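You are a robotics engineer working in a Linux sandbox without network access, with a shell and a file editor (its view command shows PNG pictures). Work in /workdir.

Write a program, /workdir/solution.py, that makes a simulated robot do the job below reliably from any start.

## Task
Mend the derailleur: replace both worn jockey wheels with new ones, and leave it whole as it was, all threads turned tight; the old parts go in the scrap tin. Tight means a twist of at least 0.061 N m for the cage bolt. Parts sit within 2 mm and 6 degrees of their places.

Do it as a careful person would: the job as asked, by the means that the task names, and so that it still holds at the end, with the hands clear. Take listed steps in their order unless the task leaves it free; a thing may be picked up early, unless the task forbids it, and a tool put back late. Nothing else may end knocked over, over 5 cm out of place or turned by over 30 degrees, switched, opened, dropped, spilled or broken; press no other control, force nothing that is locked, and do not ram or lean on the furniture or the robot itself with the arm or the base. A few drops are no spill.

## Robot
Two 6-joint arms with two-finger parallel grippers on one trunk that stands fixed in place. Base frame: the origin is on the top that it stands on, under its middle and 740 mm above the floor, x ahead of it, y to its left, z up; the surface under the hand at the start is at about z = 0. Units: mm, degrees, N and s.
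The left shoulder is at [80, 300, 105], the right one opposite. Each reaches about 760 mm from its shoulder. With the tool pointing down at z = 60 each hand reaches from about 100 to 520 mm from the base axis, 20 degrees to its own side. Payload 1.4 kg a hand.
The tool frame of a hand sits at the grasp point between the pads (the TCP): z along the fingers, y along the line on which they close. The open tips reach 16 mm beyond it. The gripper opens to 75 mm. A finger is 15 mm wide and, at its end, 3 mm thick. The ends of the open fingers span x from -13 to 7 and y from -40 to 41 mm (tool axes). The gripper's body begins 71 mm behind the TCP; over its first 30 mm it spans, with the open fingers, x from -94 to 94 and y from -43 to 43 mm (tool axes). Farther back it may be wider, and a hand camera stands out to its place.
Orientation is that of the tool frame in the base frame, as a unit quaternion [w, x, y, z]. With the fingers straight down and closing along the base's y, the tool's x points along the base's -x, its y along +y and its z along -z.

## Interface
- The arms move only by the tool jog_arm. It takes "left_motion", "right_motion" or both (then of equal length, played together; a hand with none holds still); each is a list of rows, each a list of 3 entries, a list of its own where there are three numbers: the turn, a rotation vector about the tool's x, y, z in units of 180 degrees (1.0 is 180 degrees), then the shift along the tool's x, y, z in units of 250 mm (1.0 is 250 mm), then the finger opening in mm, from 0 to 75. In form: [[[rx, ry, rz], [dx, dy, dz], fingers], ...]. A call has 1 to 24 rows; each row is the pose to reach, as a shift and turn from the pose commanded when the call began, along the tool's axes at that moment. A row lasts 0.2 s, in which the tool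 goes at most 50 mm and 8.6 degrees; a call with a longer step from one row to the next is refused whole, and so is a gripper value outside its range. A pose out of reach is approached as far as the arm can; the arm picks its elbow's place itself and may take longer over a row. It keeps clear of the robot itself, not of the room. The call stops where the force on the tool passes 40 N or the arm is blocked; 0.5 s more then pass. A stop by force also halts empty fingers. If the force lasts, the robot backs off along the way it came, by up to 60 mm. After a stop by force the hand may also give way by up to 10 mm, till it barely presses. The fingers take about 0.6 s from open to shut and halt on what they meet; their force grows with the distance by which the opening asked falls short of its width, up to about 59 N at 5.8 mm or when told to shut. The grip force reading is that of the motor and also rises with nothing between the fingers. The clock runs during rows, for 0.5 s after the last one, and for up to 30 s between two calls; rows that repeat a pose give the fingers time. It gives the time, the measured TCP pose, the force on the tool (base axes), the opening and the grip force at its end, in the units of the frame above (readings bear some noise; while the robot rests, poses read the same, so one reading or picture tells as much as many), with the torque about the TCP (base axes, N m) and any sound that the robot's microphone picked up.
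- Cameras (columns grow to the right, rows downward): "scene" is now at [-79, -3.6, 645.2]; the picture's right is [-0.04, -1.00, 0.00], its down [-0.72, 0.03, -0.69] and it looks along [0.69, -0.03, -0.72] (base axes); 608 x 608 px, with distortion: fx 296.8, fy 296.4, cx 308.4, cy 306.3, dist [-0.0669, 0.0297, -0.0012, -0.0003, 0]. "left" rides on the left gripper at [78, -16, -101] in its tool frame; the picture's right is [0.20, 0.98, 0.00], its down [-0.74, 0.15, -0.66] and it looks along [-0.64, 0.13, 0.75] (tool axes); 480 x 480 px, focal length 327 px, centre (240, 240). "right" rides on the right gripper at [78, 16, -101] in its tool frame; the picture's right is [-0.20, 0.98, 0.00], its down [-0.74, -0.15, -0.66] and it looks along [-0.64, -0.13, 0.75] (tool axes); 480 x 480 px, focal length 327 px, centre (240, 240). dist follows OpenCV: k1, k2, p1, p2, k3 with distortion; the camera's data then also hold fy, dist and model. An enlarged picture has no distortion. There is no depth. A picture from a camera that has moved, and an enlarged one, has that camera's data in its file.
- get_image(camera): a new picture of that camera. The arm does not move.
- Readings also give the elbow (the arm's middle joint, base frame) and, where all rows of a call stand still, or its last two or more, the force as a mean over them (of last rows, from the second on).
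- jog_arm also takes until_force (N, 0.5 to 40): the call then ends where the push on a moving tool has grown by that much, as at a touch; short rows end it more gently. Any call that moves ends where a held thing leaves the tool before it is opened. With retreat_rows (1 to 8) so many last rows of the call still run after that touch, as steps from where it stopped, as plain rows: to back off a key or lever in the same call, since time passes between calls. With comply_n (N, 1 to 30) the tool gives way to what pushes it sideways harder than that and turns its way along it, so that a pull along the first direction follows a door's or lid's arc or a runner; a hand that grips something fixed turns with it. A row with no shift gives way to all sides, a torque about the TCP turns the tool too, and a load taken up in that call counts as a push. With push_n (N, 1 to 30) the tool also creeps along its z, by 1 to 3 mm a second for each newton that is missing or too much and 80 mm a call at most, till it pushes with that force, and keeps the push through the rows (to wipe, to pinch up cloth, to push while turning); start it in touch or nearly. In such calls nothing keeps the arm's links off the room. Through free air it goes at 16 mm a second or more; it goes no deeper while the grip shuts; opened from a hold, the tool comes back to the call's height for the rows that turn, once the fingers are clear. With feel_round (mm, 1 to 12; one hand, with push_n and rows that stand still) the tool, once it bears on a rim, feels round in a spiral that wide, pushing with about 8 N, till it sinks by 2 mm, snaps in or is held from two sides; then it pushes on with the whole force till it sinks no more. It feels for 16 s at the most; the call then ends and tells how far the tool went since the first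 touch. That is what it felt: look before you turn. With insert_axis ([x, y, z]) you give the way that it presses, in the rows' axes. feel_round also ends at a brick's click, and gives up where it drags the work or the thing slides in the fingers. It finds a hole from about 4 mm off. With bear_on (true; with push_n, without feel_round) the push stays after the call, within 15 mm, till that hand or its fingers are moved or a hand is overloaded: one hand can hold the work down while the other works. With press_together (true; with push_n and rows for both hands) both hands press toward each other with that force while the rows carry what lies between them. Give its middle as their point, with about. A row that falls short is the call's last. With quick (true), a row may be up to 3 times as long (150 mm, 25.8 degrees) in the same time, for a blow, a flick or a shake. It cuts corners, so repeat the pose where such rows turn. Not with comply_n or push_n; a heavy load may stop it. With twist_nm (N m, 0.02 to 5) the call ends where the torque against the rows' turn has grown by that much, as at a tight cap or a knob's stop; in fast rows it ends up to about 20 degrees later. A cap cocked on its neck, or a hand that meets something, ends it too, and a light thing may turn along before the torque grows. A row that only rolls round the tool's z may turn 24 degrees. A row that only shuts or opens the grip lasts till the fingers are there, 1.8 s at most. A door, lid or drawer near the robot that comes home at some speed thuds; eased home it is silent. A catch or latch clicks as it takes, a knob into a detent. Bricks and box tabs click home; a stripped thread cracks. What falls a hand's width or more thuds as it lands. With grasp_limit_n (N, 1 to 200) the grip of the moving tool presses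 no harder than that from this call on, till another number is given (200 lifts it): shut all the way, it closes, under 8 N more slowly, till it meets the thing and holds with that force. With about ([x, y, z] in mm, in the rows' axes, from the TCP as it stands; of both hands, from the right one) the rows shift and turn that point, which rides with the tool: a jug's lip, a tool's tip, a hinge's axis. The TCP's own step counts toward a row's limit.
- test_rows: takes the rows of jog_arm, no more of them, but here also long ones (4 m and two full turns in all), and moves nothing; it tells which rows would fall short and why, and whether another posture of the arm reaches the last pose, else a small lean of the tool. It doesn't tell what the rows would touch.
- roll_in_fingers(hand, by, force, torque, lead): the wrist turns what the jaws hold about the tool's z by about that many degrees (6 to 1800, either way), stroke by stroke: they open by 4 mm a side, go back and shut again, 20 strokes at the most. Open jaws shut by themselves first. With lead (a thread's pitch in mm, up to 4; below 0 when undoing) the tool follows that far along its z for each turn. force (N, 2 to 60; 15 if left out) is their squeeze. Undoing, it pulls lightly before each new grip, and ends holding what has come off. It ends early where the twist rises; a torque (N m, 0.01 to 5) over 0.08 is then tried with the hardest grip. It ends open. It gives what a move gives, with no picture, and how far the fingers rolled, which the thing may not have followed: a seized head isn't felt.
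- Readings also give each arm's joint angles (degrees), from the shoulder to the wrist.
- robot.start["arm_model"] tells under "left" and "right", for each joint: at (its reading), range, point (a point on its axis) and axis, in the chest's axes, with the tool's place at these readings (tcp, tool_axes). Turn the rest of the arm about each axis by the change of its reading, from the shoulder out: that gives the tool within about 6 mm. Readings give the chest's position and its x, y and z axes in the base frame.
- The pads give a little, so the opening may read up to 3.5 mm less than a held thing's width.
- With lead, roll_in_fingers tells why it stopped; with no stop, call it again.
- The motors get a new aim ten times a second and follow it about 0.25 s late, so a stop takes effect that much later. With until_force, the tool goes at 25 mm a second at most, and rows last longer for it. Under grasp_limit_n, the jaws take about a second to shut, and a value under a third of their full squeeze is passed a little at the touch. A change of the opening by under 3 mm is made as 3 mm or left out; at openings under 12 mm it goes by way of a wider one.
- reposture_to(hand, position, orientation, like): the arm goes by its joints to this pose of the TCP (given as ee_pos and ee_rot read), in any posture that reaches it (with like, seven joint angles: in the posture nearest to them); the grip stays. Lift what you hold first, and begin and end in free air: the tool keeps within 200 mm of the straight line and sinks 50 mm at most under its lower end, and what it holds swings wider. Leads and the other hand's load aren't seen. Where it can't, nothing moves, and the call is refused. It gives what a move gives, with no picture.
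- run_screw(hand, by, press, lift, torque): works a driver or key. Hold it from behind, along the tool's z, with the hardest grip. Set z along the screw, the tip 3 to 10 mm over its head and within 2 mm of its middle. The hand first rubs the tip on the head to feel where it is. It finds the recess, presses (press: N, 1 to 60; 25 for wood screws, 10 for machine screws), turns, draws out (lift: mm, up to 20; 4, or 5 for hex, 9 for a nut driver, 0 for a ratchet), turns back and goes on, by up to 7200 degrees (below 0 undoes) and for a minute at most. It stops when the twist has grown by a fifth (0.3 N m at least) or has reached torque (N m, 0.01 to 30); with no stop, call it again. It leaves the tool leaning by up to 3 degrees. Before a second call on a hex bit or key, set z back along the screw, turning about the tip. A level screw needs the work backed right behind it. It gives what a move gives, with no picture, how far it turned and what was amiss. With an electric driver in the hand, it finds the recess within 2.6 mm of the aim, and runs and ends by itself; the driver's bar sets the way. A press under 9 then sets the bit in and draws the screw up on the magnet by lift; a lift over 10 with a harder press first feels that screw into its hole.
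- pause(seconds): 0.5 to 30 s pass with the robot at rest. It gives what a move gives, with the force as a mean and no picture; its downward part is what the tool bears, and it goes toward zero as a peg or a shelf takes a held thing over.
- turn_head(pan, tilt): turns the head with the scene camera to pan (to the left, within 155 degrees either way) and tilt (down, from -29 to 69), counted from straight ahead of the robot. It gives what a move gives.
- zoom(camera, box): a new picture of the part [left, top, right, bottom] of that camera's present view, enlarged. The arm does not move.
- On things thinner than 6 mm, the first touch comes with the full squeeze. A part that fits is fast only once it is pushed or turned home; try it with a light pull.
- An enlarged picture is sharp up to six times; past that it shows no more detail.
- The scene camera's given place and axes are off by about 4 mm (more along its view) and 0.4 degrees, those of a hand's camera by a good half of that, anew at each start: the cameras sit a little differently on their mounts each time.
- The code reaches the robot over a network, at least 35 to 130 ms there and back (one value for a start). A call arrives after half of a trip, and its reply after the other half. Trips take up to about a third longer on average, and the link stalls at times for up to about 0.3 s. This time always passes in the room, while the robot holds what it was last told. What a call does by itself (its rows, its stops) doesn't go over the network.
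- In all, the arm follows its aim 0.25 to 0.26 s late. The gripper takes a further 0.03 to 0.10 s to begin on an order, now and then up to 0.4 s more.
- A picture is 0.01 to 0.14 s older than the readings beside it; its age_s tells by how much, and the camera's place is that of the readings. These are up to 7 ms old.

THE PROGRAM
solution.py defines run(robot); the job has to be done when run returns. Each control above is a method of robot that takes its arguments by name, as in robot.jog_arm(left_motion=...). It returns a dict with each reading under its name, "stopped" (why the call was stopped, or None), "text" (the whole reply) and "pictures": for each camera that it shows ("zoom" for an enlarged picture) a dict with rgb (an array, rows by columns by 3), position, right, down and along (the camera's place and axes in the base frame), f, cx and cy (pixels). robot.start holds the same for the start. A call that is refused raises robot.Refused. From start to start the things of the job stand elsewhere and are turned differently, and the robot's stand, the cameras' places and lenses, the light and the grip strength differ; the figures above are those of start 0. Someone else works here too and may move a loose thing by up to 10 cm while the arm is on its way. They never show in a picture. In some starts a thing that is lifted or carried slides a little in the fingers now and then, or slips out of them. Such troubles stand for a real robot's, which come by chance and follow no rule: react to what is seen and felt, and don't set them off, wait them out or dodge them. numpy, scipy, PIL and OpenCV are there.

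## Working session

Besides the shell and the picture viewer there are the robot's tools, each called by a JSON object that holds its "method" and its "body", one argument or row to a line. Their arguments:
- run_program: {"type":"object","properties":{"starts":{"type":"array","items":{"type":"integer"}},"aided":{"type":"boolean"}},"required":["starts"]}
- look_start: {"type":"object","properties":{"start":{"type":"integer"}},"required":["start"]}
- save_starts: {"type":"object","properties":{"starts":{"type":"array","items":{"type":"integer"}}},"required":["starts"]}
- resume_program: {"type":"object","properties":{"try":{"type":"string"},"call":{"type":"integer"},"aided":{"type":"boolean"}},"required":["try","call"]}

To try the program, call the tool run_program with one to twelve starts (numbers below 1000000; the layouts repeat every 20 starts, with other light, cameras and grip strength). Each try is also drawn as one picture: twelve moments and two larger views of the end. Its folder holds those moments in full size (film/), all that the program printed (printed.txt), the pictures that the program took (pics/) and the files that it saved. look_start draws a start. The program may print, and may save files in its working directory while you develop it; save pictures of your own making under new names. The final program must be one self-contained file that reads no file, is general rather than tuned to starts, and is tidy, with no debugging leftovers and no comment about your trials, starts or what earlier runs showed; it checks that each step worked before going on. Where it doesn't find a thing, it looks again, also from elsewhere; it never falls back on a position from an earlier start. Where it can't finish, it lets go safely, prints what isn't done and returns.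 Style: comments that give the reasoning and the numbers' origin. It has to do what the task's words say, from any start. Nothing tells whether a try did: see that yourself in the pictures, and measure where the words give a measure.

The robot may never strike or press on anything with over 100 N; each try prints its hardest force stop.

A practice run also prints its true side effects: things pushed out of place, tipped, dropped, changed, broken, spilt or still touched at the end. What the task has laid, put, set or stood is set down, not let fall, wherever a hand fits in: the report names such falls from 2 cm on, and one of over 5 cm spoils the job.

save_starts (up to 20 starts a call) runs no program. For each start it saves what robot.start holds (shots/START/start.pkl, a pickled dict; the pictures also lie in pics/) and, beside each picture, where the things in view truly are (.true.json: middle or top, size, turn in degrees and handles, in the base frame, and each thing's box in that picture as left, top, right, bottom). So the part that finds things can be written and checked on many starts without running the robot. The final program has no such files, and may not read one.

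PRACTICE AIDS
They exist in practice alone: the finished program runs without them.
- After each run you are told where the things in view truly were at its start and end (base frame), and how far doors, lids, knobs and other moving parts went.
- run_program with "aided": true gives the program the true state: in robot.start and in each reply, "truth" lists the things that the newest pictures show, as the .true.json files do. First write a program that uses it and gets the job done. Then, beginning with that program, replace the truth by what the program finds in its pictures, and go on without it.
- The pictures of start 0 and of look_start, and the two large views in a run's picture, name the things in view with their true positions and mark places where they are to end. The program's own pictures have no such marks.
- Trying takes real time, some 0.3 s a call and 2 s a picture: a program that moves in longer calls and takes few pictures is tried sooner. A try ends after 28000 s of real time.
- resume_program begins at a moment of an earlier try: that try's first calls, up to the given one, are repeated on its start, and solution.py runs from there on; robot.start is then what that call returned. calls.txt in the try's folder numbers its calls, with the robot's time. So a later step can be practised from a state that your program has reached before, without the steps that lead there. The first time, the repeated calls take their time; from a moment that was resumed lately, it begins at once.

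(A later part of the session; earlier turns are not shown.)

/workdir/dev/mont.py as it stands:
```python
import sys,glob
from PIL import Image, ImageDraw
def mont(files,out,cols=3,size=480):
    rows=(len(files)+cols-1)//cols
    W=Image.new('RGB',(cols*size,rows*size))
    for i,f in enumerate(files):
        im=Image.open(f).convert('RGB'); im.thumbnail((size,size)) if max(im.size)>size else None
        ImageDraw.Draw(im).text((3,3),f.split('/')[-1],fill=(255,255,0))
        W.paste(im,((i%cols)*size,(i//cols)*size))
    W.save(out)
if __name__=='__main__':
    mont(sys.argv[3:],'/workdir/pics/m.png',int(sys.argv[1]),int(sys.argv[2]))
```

View /workdir/pics/m.png

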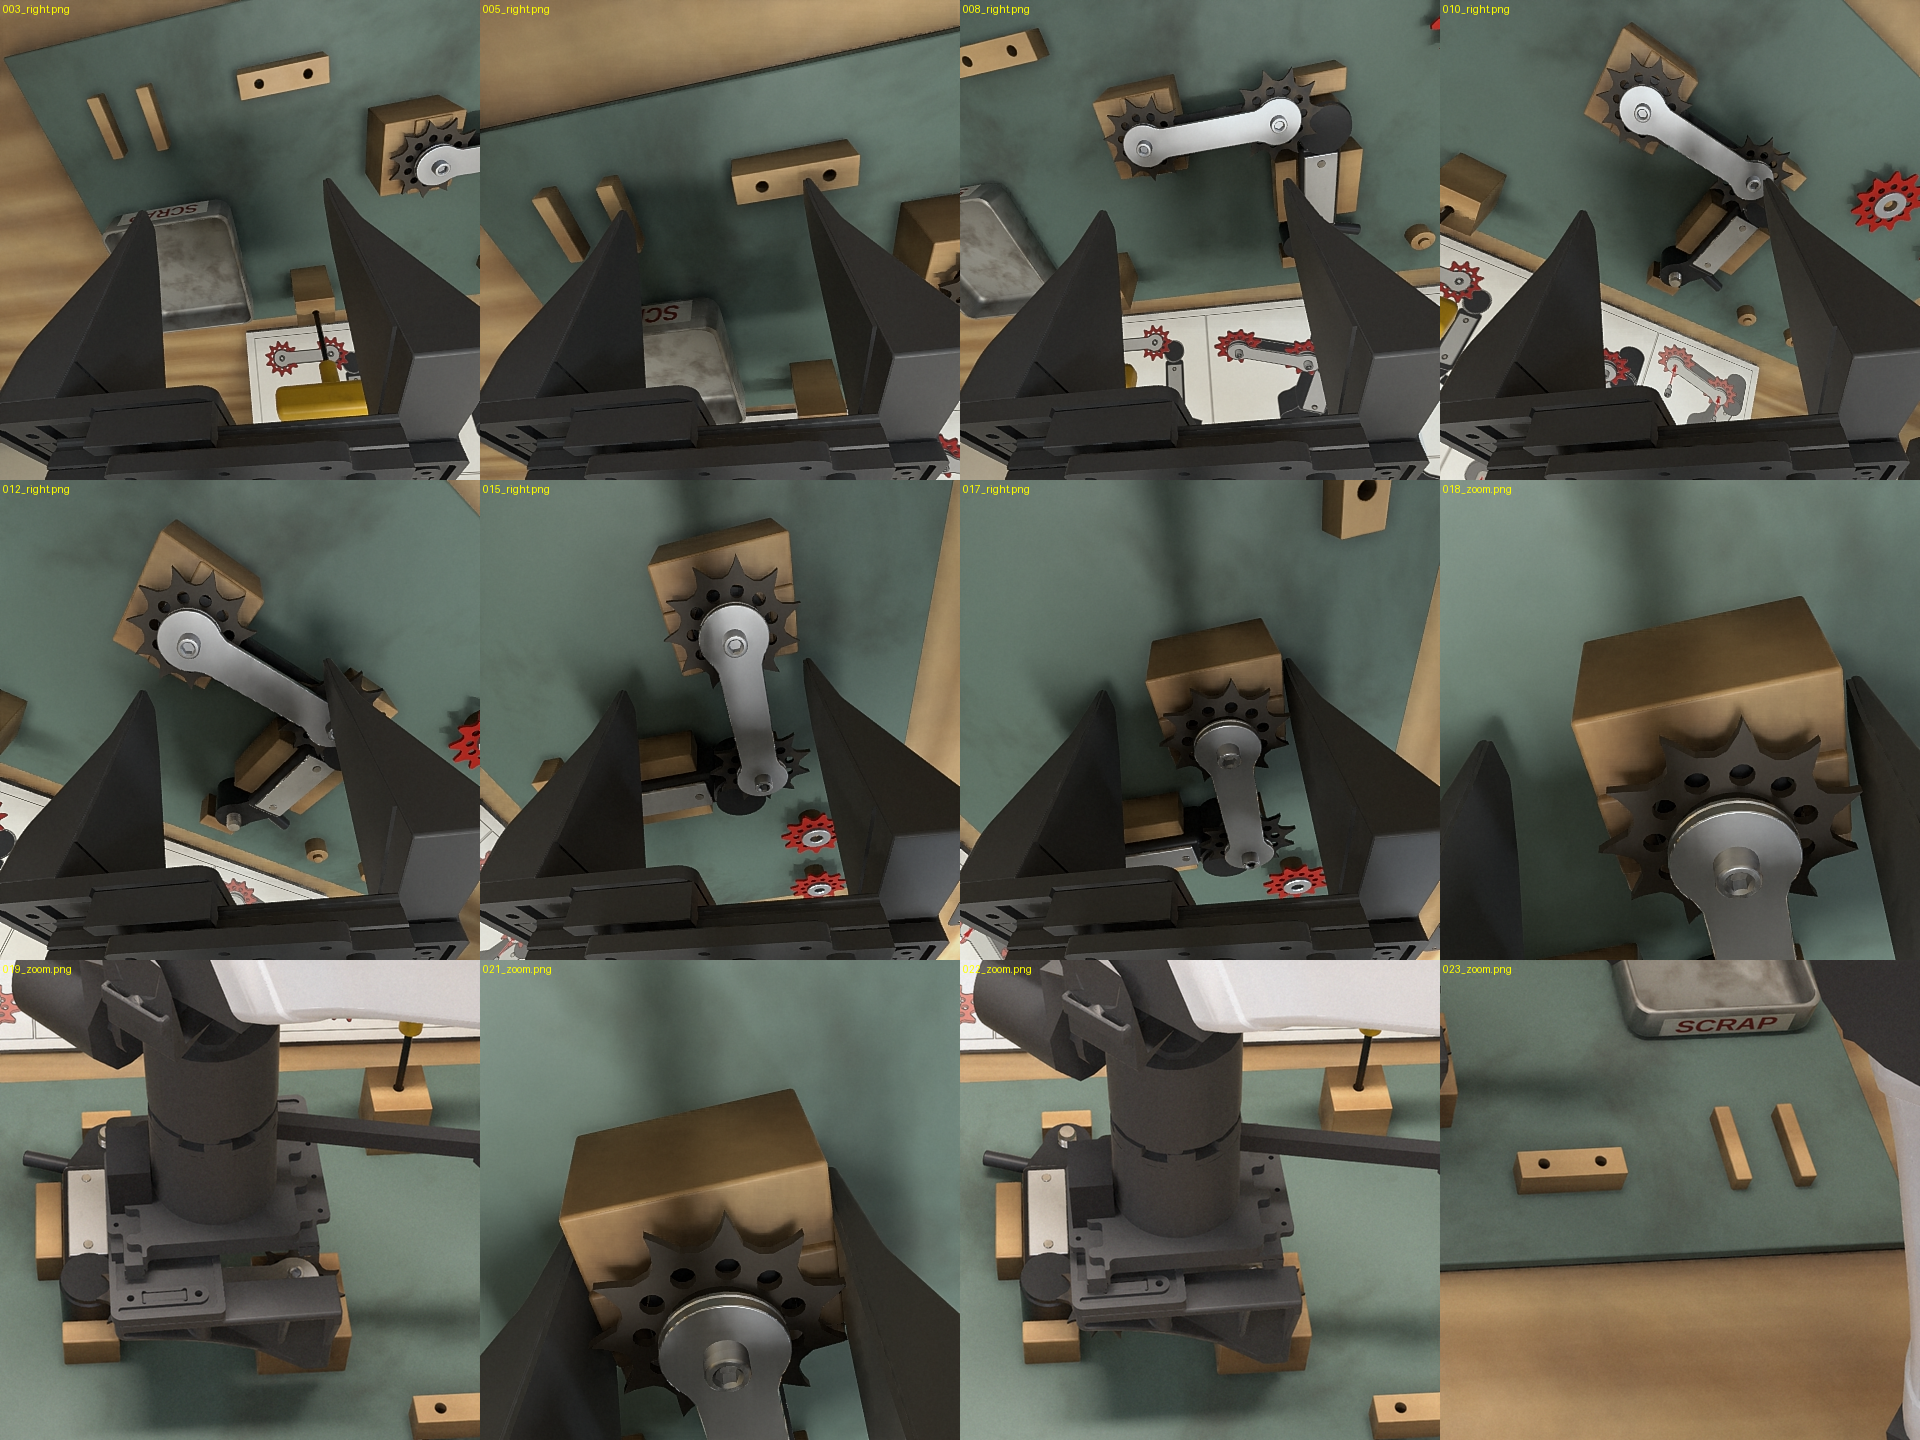

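```bash
cd /workdir/dev && cat > kin.py <<'EOF'
import numpy as np, pickle
from scipy.spatial.transform import Rotation as Rot
np.set_printoptions(precision=2, suppress=True, linewidth=160)
DOWN=np.diag([-1.,1.,-1.])
def Rz(a): return Rot.from_euler('z',a,degrees=True).as_matrix()
def down(yaw,pitch=0): return Rz(yaw)@DOWN@Rot.from_euler('y',pitch,degrees=True).as_matrix()
J=[0,1,3,4,5,6]
class Kin:
    def __init__(s,start,side):
        m=start['arm_model'][side]; c=np.array(start['chest position'])
        s.at=np.array(m['at'])[J]; s.rng=np.array(m['range'])[J]; s.pt=np.array(m['point'])[J]+c; s.ax=np.array(m['axis'])[J]; s.ax/=np.linalg.norm(s.ax,axis=1)[:,None]
        s.tcp=np.array(m['tcp'])+c; s.R0=Rot.from_matrix(np.array(m['tool_axes']).T).as_matrix()
    def fk(s,q,jac=False):
        R=np.eye(3); t=np.zeros(3); A=[];P=[]
        for i in range(6):
            A.append(R@s.ax[i]); P.append(R@s.pt[i]+t)
            Q=Rot.from_rotvec(s.ax[i]*np.radians(q[i]-s.at[i])).as_matrix()
            t=t+R@(s.pt[i]-Q@s.pt[i]); R=R@Q
        p=R@s.tcp+t
        if jac:
            A=np.array(A);P=np.array(P)
            return p,R@s.R0,np.vstack([np.cross(A,p-P).T,A.T])
        return p,R@s.R0
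    def ik(s,p,R,q=None):
        q=s.at.copy() if q is None else q.copy()
        for _ in range(60):
            pp,RR,Jm=s.fk(q,True)
            e=np.r_[p-pp,200*Rot.from_matrix(R@RR.T).as_rotvec()]; Jm[3:]*=200
            if np.abs(e).max()<1e-2: break
            d=np.degrees(np.linalg.solve(Jm.T@Jm+10*np.eye(6),Jm.T@e)); q+=d*min(1,20/np.abs(d).max())
        return q,np.linalg.norm(e)
    def margin(s,q): return np.minimum(q-s.rng[:,0],s.rng[:,1]-q).min()
if __name__=='__main__':
    st=pickle.load(open('../shots/0/start.pkl','rb'))
    k=Kin(st,'right')
    print(k.fk(np.array([46.2,20.5,99.5,62.1,88,-43.7]))[0], k.fk(np.array([0.4,24.7,69.2,86.9,89.7,0.4]))[0])
    print(k.fk(np.array([0,0,90,90,90,0.])))
    for yaw in (0,90):
      print('yaw',yaw)
      for r in range(140,540,20):
        zs=[z for z in range(0,220,2) if (lambda q,e:e<.1 and k.margin(q)>0)(*k.ik(np.array([60+r,-300,z]),down(yaw)))]
        print(r,(zs[0],zs[-1]) if zs else None,end='; ')
      print()
EOF
python3 kin.py
```

```text
[294.97 -90.22  41.91] [ 391.36 -296.38  148.49]
(array([ 280.89, -299.89,  188.77]), array([[-1., -0.,  0.],
       [-0.,  1.,  0.],
       [-0.,  0., -1.]]))
yaw 0
140 (0, 166); 160 (0, 172); 180 (0, 176); 200 (0, 178); 220 (0, 180); 240 (0, 178); 260 (0, 176); 280 (0, 172); 300 (0, 168); 320 (0, 160); 340 (0, 152); 360 (0, 140); 380 (0, 128); 400 (0, 110); 420 (0, 90); 440 (0, 66); 460 (0, 32); 480 None; 500 None; 520 None; 
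yaw 90
140 (0, 150); 160 (0, 160); 180 (0, 166); 200 (0, 172); 220 (0, 176); 240 (0, 178); 260 (0, 180); 280 (0, 178); 300 (0, 176); 320 (0, 174); 340 (0, 168); 360 (0, 162); 380 (0, 152); 400 (0, 142); 420 (0, 128); 440 (0, 112); 460 (0, 92); 480 (0, 68); 500 (0, 36); 520 None; 
```

```bash
cd /workdir/dev && sed -n '1,/^if __name__/p' kin.py | grep -v '^if __name__' > lib1.py && cat >> lib1.py <<'EOF'
import cv2
np.set_printoptions(precision=1, suppress=True, linewidth=160)
def quat2R(q): return Rot.from_quat([q[1],q[2],q[3],q[0]]).as_matrix()
LOG=[]
class Arm:
    def __init__(s,robot,side):
        s.r=robot; s.side=side; s.k=Kin(robot.start,side); s.take(robot.start); s.cp=s.p.copy(); s.cR=down(0); s.w=75
    def take(s,r):
        s.last=r; s.p=np.array(r[s.side+'_ee_pos']); s.R=quat2R(r[s.side+'_ee_rot']); s.f=np.array(r[s.side+'_contact_force']); s.width=r[s.side+'_width']; s.q=np.array(r[s.side+'_joint angles'])[J]
    def pic(s,box=None,cam=None):
        cam=cam or s.side
        r=s.r.get_image(camera=cam) if box is None else s.r.zoom(camera=cam,box=box)
        p=list(r['pictures'].values())[0]
        LOG.append(dict(side=s.side,cam=cam,box=box,pic=p,p=s.p,R=s.R,q=s.q,width=s.width,cp=s.cp,cR=s.cR,f=s.f,t=s.last['time'],truth=r.get('truth')))
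        return p
    def cmd(s,p,R,w=None,step=35,rstep=7,hold=0,**kw):
        w=s.w if w is None else w
        q,e=s.k.ik(np.array(p,float),R,s.q)
        if e>.1 or s.k.margin(q)<0.5: print('unreachable',p,q); return
        while True:
            d=s.cR.T@(np.array(p,float)-s.cp); rv=Rot.from_matrix(s.cR.T@R).as_rotvec(degrees=True)
            n=int(max(1,np.ceil(np.linalg.norm(d)/step),np.ceil(np.linalg.norm(rv)/rstep)))
            m=min(n,24-hold)
            rows=[[list(rv*k/n/180),list(d*k/n/250),float(w)] for k in range(1,m+1)]
            rows+=[rows[-1]]*hold
            r=s.r.jog_arm(**{s.side+'_motion':rows},**kw)
            s.cp=s.cp+s.cR@d*m/n; s.cR=s.cR@Rot.from_rotvec(rv*m/n,degrees=True).as_matrix(); s.w=w
            s.take(r)
            if 'out of reach' in r['text']: print(r['text'])
            if m==n or r['stopped']: return r
    def err(s):
        return s.p-s.cp, Rot.from_matrix(s.R@s.cR.T).as_rotvec(degrees=True)
    def show(s,tag=''):
        e=s.err(); print(tag,s.side,'t',s.last['time'],'p',s.p,'err',e[0],e[1],'F',s.f,'w',s.width,'q',s.q,s.last['stopped'] or '')
def save(): pickle.dump(LOG,open('log.pkl','wb'))
EOF
cat > e2.py <<'EOF'
def run(robot):
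    R=Arm(robot,'right'); L=Arm(robot,'left')
    for b in ([270,315,370,415],[340,290,440,390],[355,345,455,445],[200,315,300,415]): R.pic(b,'scene')
    for A in (R,L):
        for w in (60,45,30,20,10,0):
            A.cmd(A.cp,A.cR,w=w,hold=3); A.pic()
        A.cmd(A.cp,A.cR,w=75,hold=3)
    R.cmd([280,-280,130],down(0))
    for p,y in [([250,-230,110],0),([250,-200,70],-40),([250,-200,70],60),([290,-120,110],0),([320,-55,125],0),([330,-55,120],50),([310,-55,120],100),([290,-30,100],150),([290,-80,100],90),([280,-80,100],-45)]:
        R.cmd(p,down(y)); R.show(); R.pic()
    R.cmd([250,-280,130],down(0))
    L.cmd([280,280,130],down(0))
    for p,y in [([270,140,90],0),([270,140,90],-80),([380,130,90],-20),([340,40,110],-60),([310,0,110],-110),([295,-30,100],-45),([290,0,110],20)]:
        L.cmd(p,down(y)); L.show(); L.pic()
    save()
EOF
cat lib1.py e2.py > ../solution.py
```

```text
(no output)
```

{"method": "run_program", "body": {
  "starts": [0]
}}

```text
start 0: the program ran to its end; ended at 71 s after 67 calls; force stops 0; side effects: none; picture: runs/004_start0/film.png
truly, at the start (base frame, mm): red jockey wheel middle [265.0, 90.0, 25.0], turned -90.0 degrees; red jockey wheel middle [265.0, 175.0, 25.0], turned -90.0 degrees; silver cage plate middle [295.0, -55.0, 56.0], turned -90.0 degrees; worn jockey wheel middle [295.0, -19.0, 50.0], turned -90.0 degrees; worn jockey wheel middle [295.0, -91.0, 50.0], turned -90.0 degrees; scrap tin top [380.0, -270.0, 13.0], turned -90.0 degrees; scrap tin middle [380.0, -270.0, 22.0], turned -90.0 degrees; yellow hex driver middle [420.0, -165.0, 71.0], turned -90.0 degrees; derailleur job board middle [335.0, -55.0, 25.0], turned -90.0 degrees; long-cage derailleur middle [349.0,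 -30.0, 32.0], turned -90.0 degrees; derailleur leaflet middle [594.0, -30.0, 133.0], turned -91.0 degrees
truly, at the end (base frame, mm): red jockey wheel middle [265.0, 90.0, 25.0], turned -90.0 degrees; red jockey wheel middle [265.0, 175.0, 25.0], turned -90.0 degrees; silver cage plate middle [295.0, -55.0, 56.0], turned -90.0 degrees; cage bolt middle [295.0, -19.0, 57.0], turned -90.0 degrees; cage bolt middle [295.0, -91.0, 57.0], turned -90.0 degrees; worn jockey wheel middle [295.0, -19.0, 50.0], turned -90.0 degrees; worn jockey wheel middle [295.0, -91.0, 50.0], turned -90.0 degrees; scrap tin top [380.0, -270.0, 13.0], turned -90.0 degrees; long-cage derailleur middle [349.0, -30.0, 32.0], turned -90.0 degrees; derailleur job board middle [335.0, -55.0, 25.0], turned -90.0 degrees; scrap tin middle [380.0, -270.0, 22.0], turned -90.0 degrees; yellow hex driver middle [420.0, -165.0, 71.0], turned -90.0 degrees; derailleur leaflet middle [594.0, -30.0, 133.0], turned -91.0 degrees
 right t 26.4 p [ 252.1 -232.6  114. ] err [ 2.1 -2.6  4. ] [0.3 1.6 0.2] F [ 2.6 -0.1  2. ] w 74.9 q [ 15.5  -4.4 111.6  74.2  89.2  15.3] 
 right t 28.2 p [ 249.4 -200.4   73.8] err [-0.6 -0.4  3.8] [0.2 1.6 0.4] F [4.5 0.5 0.8] w 74.9 q [ 17.3  -5.5 121.8  65.2  89.3  57. ] 
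 right t 31.9 p [ 249.7 -200.4   73.4] err [-0.3 -0.4  3.4] [ 0.2  1.5 -0.7] F [4.  2.3 1.3] w 74.9 q [ 32.3  -1.8 118.3  64.6  89.  -27.1] 
 right t 34.4 p [ 289.8 -122.3  113.5] err [-0.2 -2.3  3.5] [0.3 1.1 0.2] F [-4.9 -2.7 -2.1] w 74.9 q [32.5 12.8 93.2 74.9 89.1 32.3] 
 right t 35.7 p [320.3 -58.3 129.2] err [ 0.3 -3.3  4.2] [0.6 1.  0.2] F [-4.7 -4.5 -2.7] w 74.9 q [38.  27.  70.2 83.2 88.9 37.8] 
 right t 38.2 p [330.2 -55.7 125.4] err [ 0.2 -0.7  5.4] [ 0.5  1.3 -0.3] F [1.8 0.5 0.2] w 74.9 q [42.4 32.2 63.  85.2 88.8 -7.2] 
 right t 40.5 p [311.1 -55.8 120.4] err [ 1.1 -0.8  0.4] [-0.3  1.8 -0.6] F [3.3 3.7 2.1] w 74.9 q [ 49.2  24.9  75.1  81.4  88.8 -50.2] 
 right t 42.7 p [290.8 -30.1 102. ] err [ 0.8 -0.1  2. ] [-0.3  1.9 -0.5] F [1.5 2.6 0.1] w 74.9 q [ 55.9  18.5  88.1  74.8  88.7 -93.6] 
 right t 45.4 p [289.7 -79.3 103. ] err [-0.3  0.7  3. ] [0.2 1.3 0.5] F [2.8 4.6 0.5] w 74.9 q [ 48.6  17.9  88.8  74.   88.9 -41.9] 
 right t 50.1 p [279.4 -79.1 102.7] err [-0.6  0.9  2.7] [0.  1.6 0.2] F [2.7 2.3 1.4] w 74.9 q [36.6 10.6 98.3 72.4 89.1 81.4] 
 left t 55.2 p [266.5 141.2  94.8] err [-3.5  1.2  4.8] [-0.9  1.1 -0.2] F [-1.5  2.7 -0.3] w 74.9 q [ 31.6   6.2 105.2  69.1  88.6  31.4] 
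 left t 58.2 p [270.1 140.5  91.3] err [0.1 0.5 1.3] [-0.5  1.   0.6] F [ 4.  -2.7  0. ] w 74.9 q [ 42.3   6.5 105.4  68.6  89.  -37.1] 
 left t 60.7 p [377.5 130.9  92.8] err [-2.5  0.9  2.8] [-0.9  0.3 -0.9] F [-6.1  2.1 -2.3] w 74.9 q [26.9 29.7 74.3 75.9 89.1  6. ] 
 left t 62.6 p [337.6  41.5 114.4] err [-2.4  1.5  4.4] [-1.   0.6  0.4] F [ 4.1 -2.7  1.8] w 74.9 q [ 44.2  34.8  61.4  83.6  88.9 -15.4] 
 left t 64.9 p [309.2   1.5 109.6] err [-0.8  1.5 -0.4] [0.2 1.4 0.4] F [1.3 0.  0.4] w 74.9 q [ 55.   33.5  64.6  82.7  89.  -54.6] 
 left t 67.6 p [292.9 -30.7 107.9] err [-2.1 -0.7  7.9] [-1.1  0.4 -0.7] F [ 1.5 -3.9  1.2] w 74.9 q [53.6 42.4 50.3 86.7 89.1  8. ] 
 left t 70.3 p [288.1  -0.5 111.4] err [-1.9 -0.5  1.4] [ 0.   1.2 -0.8] F [ 4. -4.  1.] w 74.9 q [46.4 28.1 72.7 80.  89.2 65.6]
```

```bash
cd /workdir; ls runs/004_start0; python3 dev/mont.py 6 320 $(ls runs/004_start0/pics/*.png | tail -n +8)
```

```text
calls.txt
film
film.png
log.pkl
pics
printed.txt
solution.py
```

View /workdir/pics/m.png

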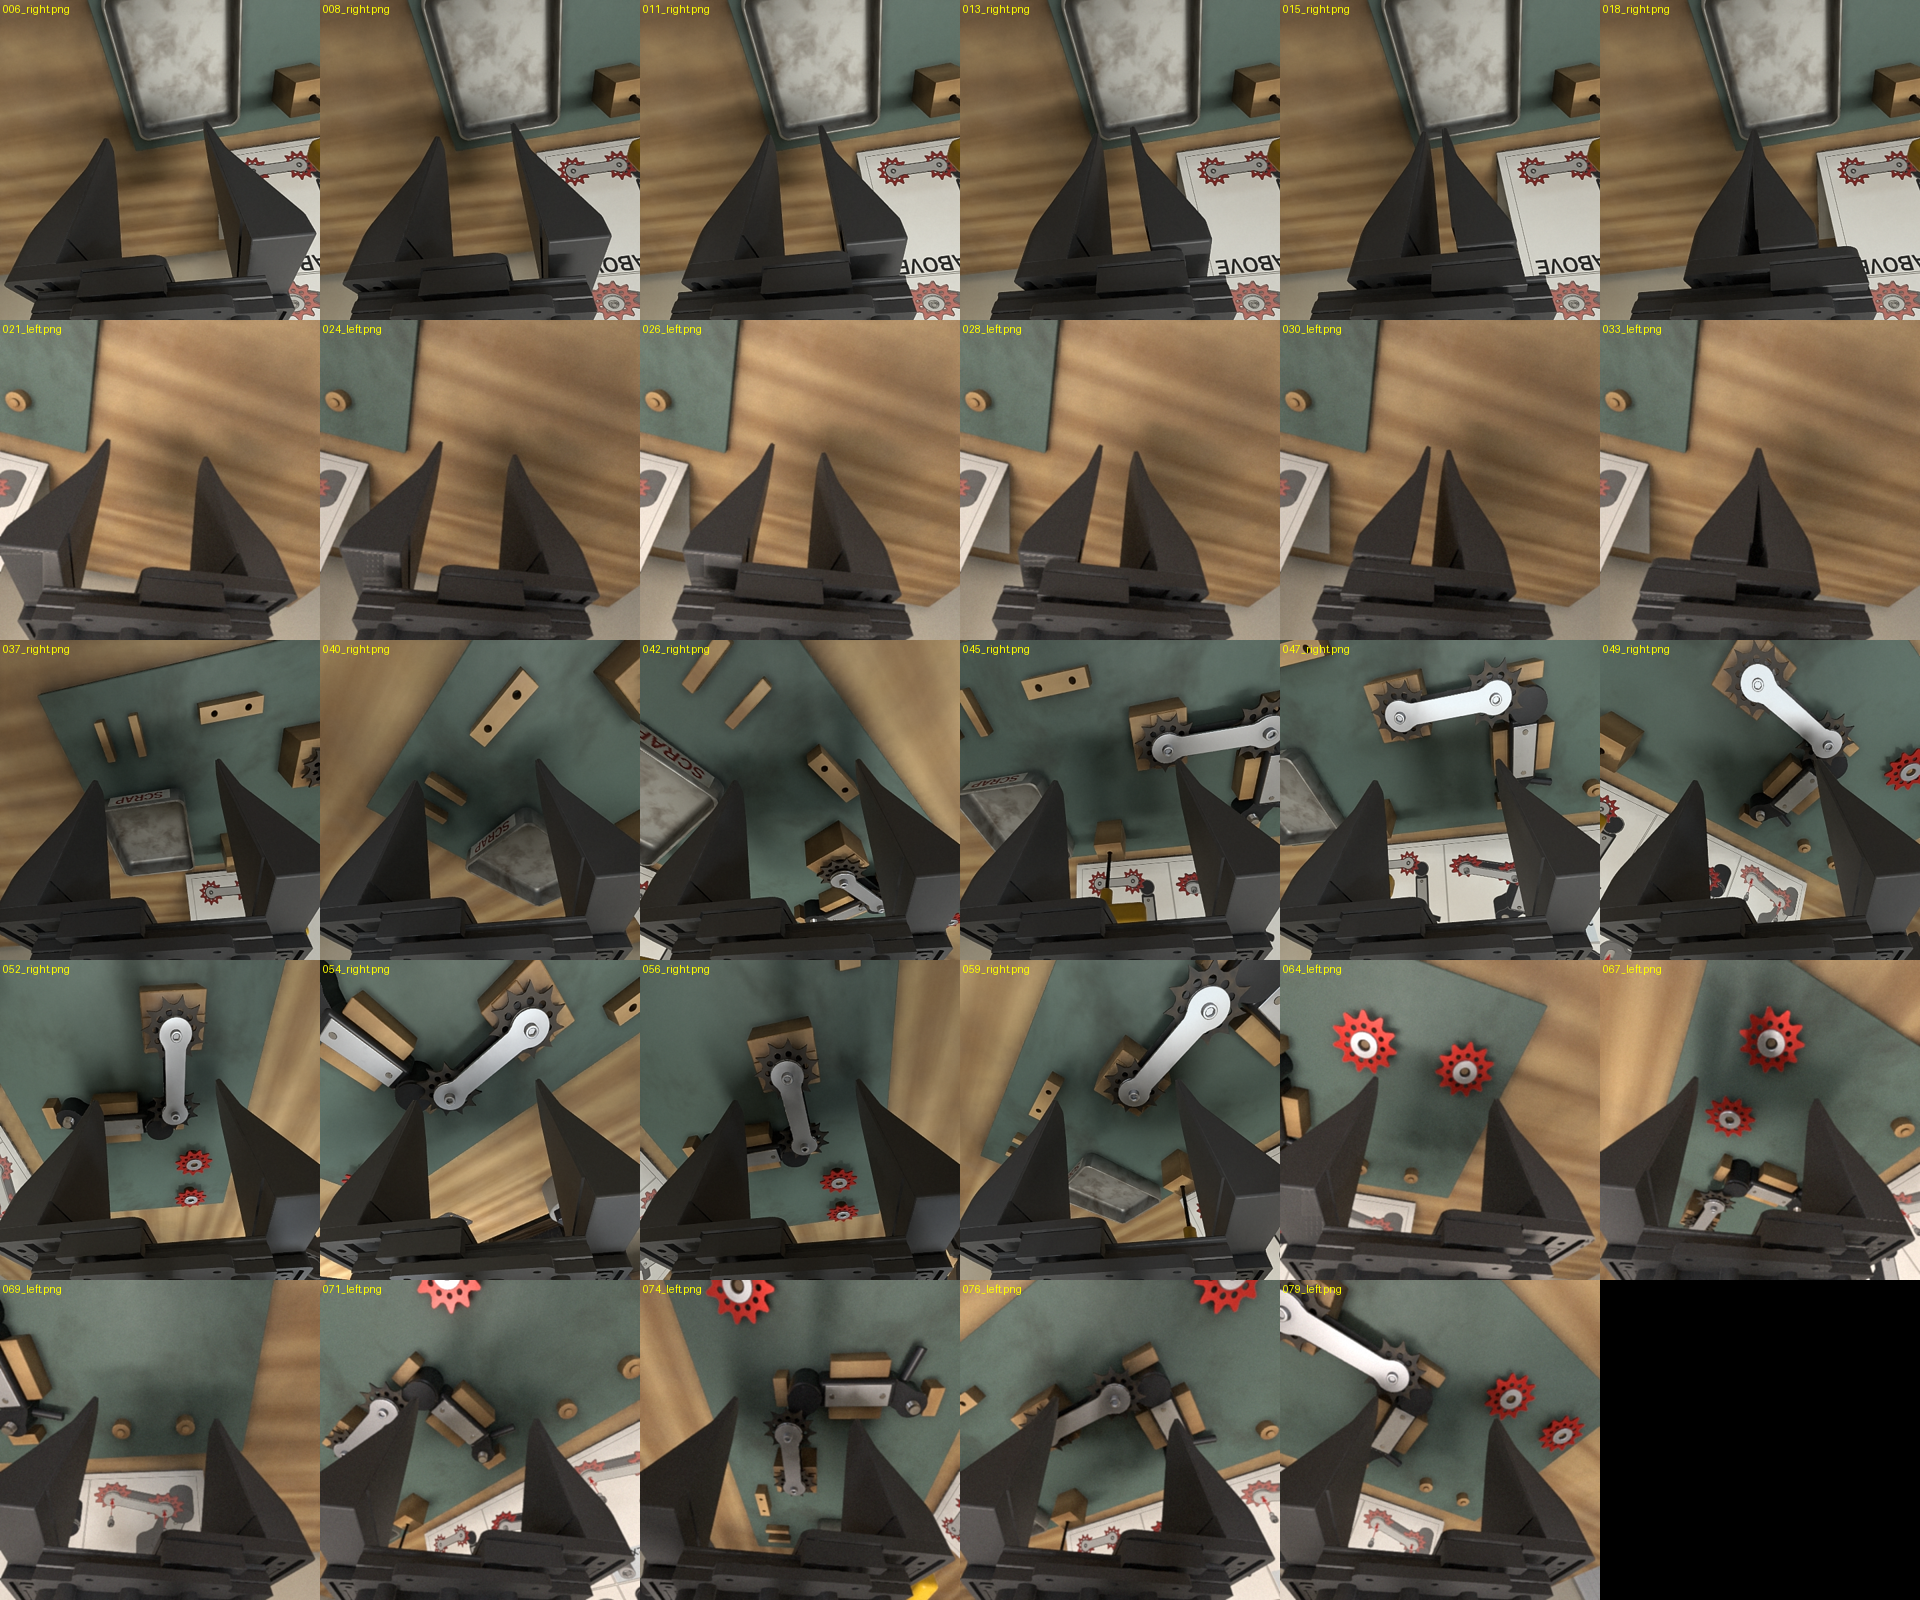

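```bash
cd /workdir; python3 dev/mont.py 2 608 $(ls runs/004_start0/pics/*zoom.png); cat > dev/bp.py <<'EOF'
import json,numpy as np
np.set_printoptions(precision=1,suppress=True)
def cam(f):
    j=json.load(open(f)); return j
def bp(j,u,v,z):
    d=np.array(j['along'])+np.array(j['right'])*(u-j['cx'])/j['f']+np.array(j['down'])*(v-j['cy'])/j['f']
    p=np.array(j['position']); return p+d*(z-p[2])/d[2]-[335,-55,0]
def height(j,top,bot):
    b=bp(j,*bot,9); zs=np.arange(9,140,.1); e=[np.linalg.norm(bp(j,*top,z)[:2]-b[:2]) for z in zs]; return zs[np.argmin(e)]
if __name__=='__main__':
    j=cam('runs/001_start0/pics/006_zoom.json')
    print('bolts',bp(j,246,345,63),bp(j,435,336,63))
    for n,tops,t,b in [('support',[(381,317),(490,311),(505,418),(385,423)],(385,423),(388,465)),('front',[(141,399),(211,397),(213,423),(142,426)],(142,426),(143,452)),('lside',[(107,223),(140,221),(139,316),(106,318)],(106,318),(107,345)),('rside',[(203,219),(236,217),(240,312),(205,314)],(106,318),(107,345)),('rear',[(165,133),(226,131),(227,152),(165,154)],(106,318),(107,345)),('drv',[(526,75),(600,73),(534,130),(608,127)],(534,130),(525,186))]:
        h=height(j,t,b); print(n,h,[bp(j,*p,h) for p in tops])
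    j=cam('runs/001_start0/pics/007_zoom.json')
    print('wheels',bp(j,169,421,29),bp(j,391,411,29),'pegs',bp(j,257,98,25),bp(j,402,91,25),'corner',bp(j,135,50,9))
EOF
python3 dev/bp.py
```

```text
bolts [-50.8  30.4  63. ] [-50.1 -41.1  63. ]
support 40.29999999999989 [array([-26.3, -24.4,  40.3]), array([-25.4, -67.9,  40.3]), array([-72.9, -66.8,  40.3]), array([-73. , -21.2,  40.3])]
front 28.99999999999993 [array([-52. ,  71.2,  29. ]), array([-52.4,  43.9,  29. ]), array([-63.7,  43.6,  29. ]), array([-63.8,  70.9,  29. ])]
lside 28.99999999999993 [array([32.3, 84.7, 29. ]), array([32.7, 70.8, 29. ]), array([-14.2,  71.6,  29. ]), array([-14.6,  84.9,  29. ])]
rside 28.99999999999993 [array([32.5, 44.3, 29. ]), array([32.9, 30.3, 29. ]), array([-14.1,  30.8,  29. ]), array([-14.4,  45. ,  29. ])]
rear 28.99999999999993 [array([79.5, 59.4, 29. ]), array([79.5, 32.6, 29. ]), array([67.8, 32.6, 29. ]), array([67.9, 59.7, 29. ])]
drv 48.19999999999986 [array([ 89.6, -99.6,  48.2]), array([  89.3, -132.2,   48.2]), array([ 58.8, -98.2,  48.2]), array([  59. , -130. ,   48.2])]
wheels [-82.1 221.9  29. ] [-81.7 138.   29. ] pegs [ 74.8 206.8  25. ] [ 75.8 142.9  25. ] corner [118.2 270.6   9. ]
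```

View /workdir/pics/m.png

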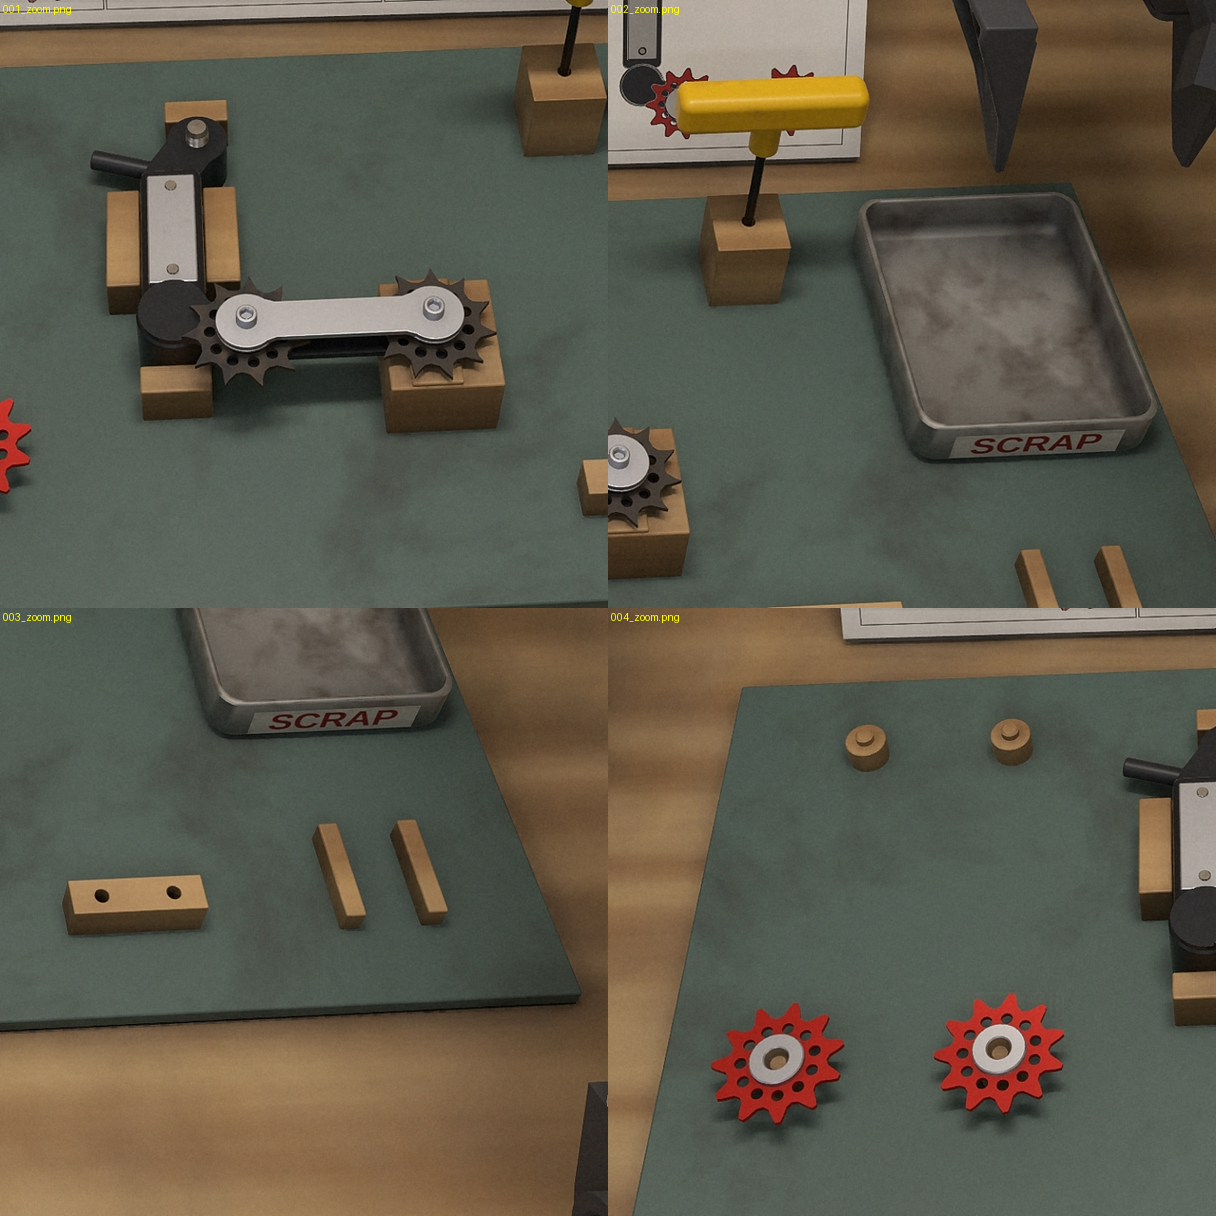

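```bash
cd /workdir; cat > dev/t0.py <<'EOF'
import sys; sys.path.insert(0,'dev')
from bp import *
j=cam('runs/004_start0/pics/003_zoom.json')
o=np.array([9.5,4.5,0])
h=height(j,(71,914-608),(72,935-608)); print(h,[bp(j,u,v-608,h)+o for u,v in [(68,882),(199,875),(208,906),(71,914),(102,896),(174,892)]])
h=height(j,(345,917-608),(342,929-608)); print(h,[bp(j,u,v-608,h)+o for u,v in [(319,825),(337,824),(365,915),(345,917),(396,821),(414,820),(447,912),(427,913)]])
print(bp(j,580,995-608,9))
# finger vertices
import pickle,cv2
L=pickle.load(open('runs/004_start0/log.pkl','rb'))
ims=[l['pic']['rgb'] for l in L[4:10]]
from PIL import Image
W=np.hstack([ims[0][150:480],ims[3][150:480]]); Image.fromarray((255*(W/255.)**.6).astype(np.uint8)).resize((1920,660),Image.BICUBIC).save('pics/m.png')
for l in (L[4],L[10]):
    p=l['pic']; print(l['R'].T@(p['position']-l['p']), (l['R'].T@np.array([p['right'],p['down'],p['along']]).T).T.round(4).tolist(),p['f'])
print([l['width'] for l in L[4:16]])
EOF
python3 dev/t0.py
```

```text
24.399999999999945 [array([-87.5, -90.6,  24.4]), array([ -86.8, -142. ,   24.4]), array([ -99.8, -142.5,   24.4]), array([-100.7,  -89.4,   24.4]), array([ -93.8, -102.7,   24.4]), array([ -93.4, -130.8,   24.4])]
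17.59999999999997 [array([ -63.8, -197.4,   17.6]), array([ -63.7, -204.8,   17.6]), array([-102.8, -204.4,   17.6]), array([-103.3, -196.4,   17.6]), array([ -63.5, -228.9,   17.6]), array([ -63.3, -236.3,   17.6]), array([-103. , -236.4,   17.6]), array([-103.1, -228.6,   17.6])]
[-143.8 -284.2    9. ]
[  77.7   16.  -100.7] [[-0.2039, 0.979, 0.0002], [-0.7398, -0.1539, -0.6551], [-0.6413, -0.1336, 0.7555]] 327.4
[  77.   -16.3 -101.1] [[0.2039, 0.979, -0.0011], [-0.7398, 0.1534, -0.6551], [-0.6412, 0.1342, 0.7556]] 327.4
[60.1, 44.9, 30.0, 19.9, 10.1, 0.0, 60.1, 44.9, 30.0, 19.9, 10.1, 0.0]
```

View /workdir/pics/m.png

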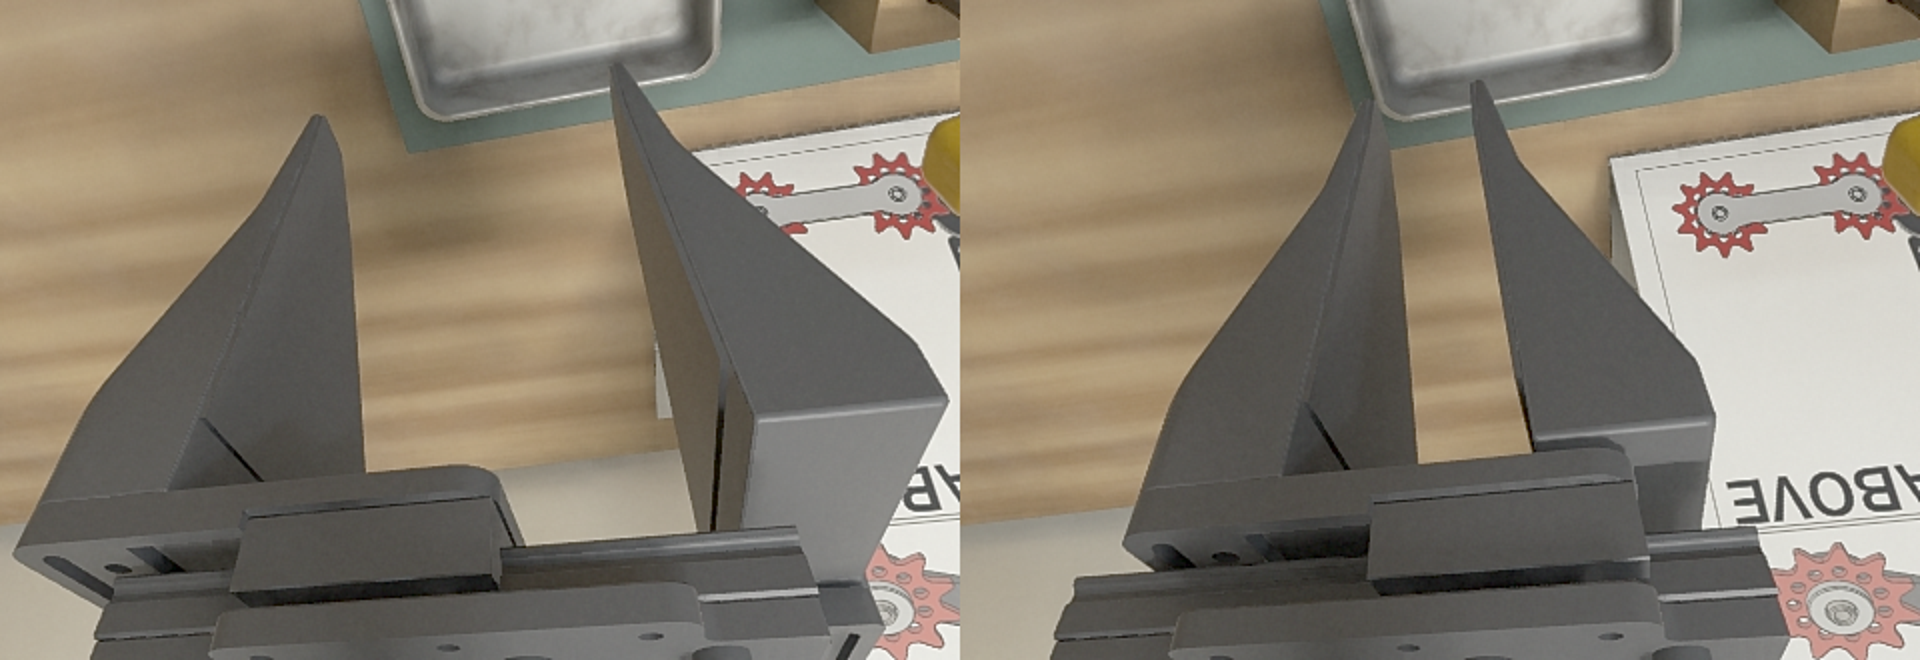

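```bash
cd /workdir; cat > dev/t0.py <<'EOF'
import numpy as np
np.set_printoptions(precision=1,suppress=True)
C=np.array([77.7,16,-100.7]); A=np.array([[-0.2039, 0.979, 0.0002], [-0.7398, -0.1539, -0.6551], [-0.6413, -0.1336, 0.7555]])
def ray(u,v): return A.T@np.array([(u/2-240)/327.4,(v/2+150-240)/327.4,1])
def tri(obs):
    M=np.zeros((3,3));b=np.zeros(3)
    for (u,v),sh,mir in obs:
        d=ray(u,v); d/=np.linalg.norm(d); o=C-[0,sh,0]
        if mir: d=d*[1,-1,1]; o=o*[1,-1,1]
        Q=np.eye(3)-np.outer(d,d); M+=Q; b+=Q@o
    return np.linalg.solve(M,b)
for n,a,b,c,d in [('tip',(618,64),(518,81),(319,116),(408,100)),('knee',(682,150),(560,162),(258,205),(365,188)),('shoulder',(915,338),(738,362),(92,398),(220,388))]:
    print(n,tri([(a,30.05,0),(b,9.95,0)]),tri([(c,-30.05,1),(d,-9.95,1)]),tri([(a,30.05,0),(b,9.95,0),(c,-30.05,1),(d,-9.95,1)]))
print('corner',tri([((948,402),30.05,0),((755,415),9.95,0)]),tri([((755,418),30.05,0),((575,440),9.95,0)]))
print('far tip',tri([((342,155),-30.05,1),((431,150),-9.95,1)]))
for p in [(325,118),(342,155),(365,470),(165,490),(203,418),(263,480)]:
    d=ray(*p); print(p,C+d*(-30.05-C[1])/d[1])
EOF
python3 dev/t0.py
```

```text
tip [ 5.8 -1.1 12.6] [ 3.8  5.2 16.1] [13.3 -0.8  1. ]
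knee [  5.8   4.9 -15.5] [  7.1   9.4 -14.8] [ 13.3   4.5 -23.4]
shoulder [  4.7  22.6 -55.3] [  4.6  26.7 -49.9] [  9.9  21.2 -56.1]
corner [  4.1  22.5 -62.5] [  5.1   2.1 -63.2]
far tip [-5.3  2.2 11.2]
(325, 118) [  9.  -30.    6.6]
(342, 155) [ -0.9 -30.    6.9]
(365, 470) [-37.3 -30.  -43.4]
(165, 490) [ 17.  -30.  -70.4]
(203, 418) [ 14.8 -30.  -61.2]
(263, 480) [ -1.8 -30.  -61. ]
```

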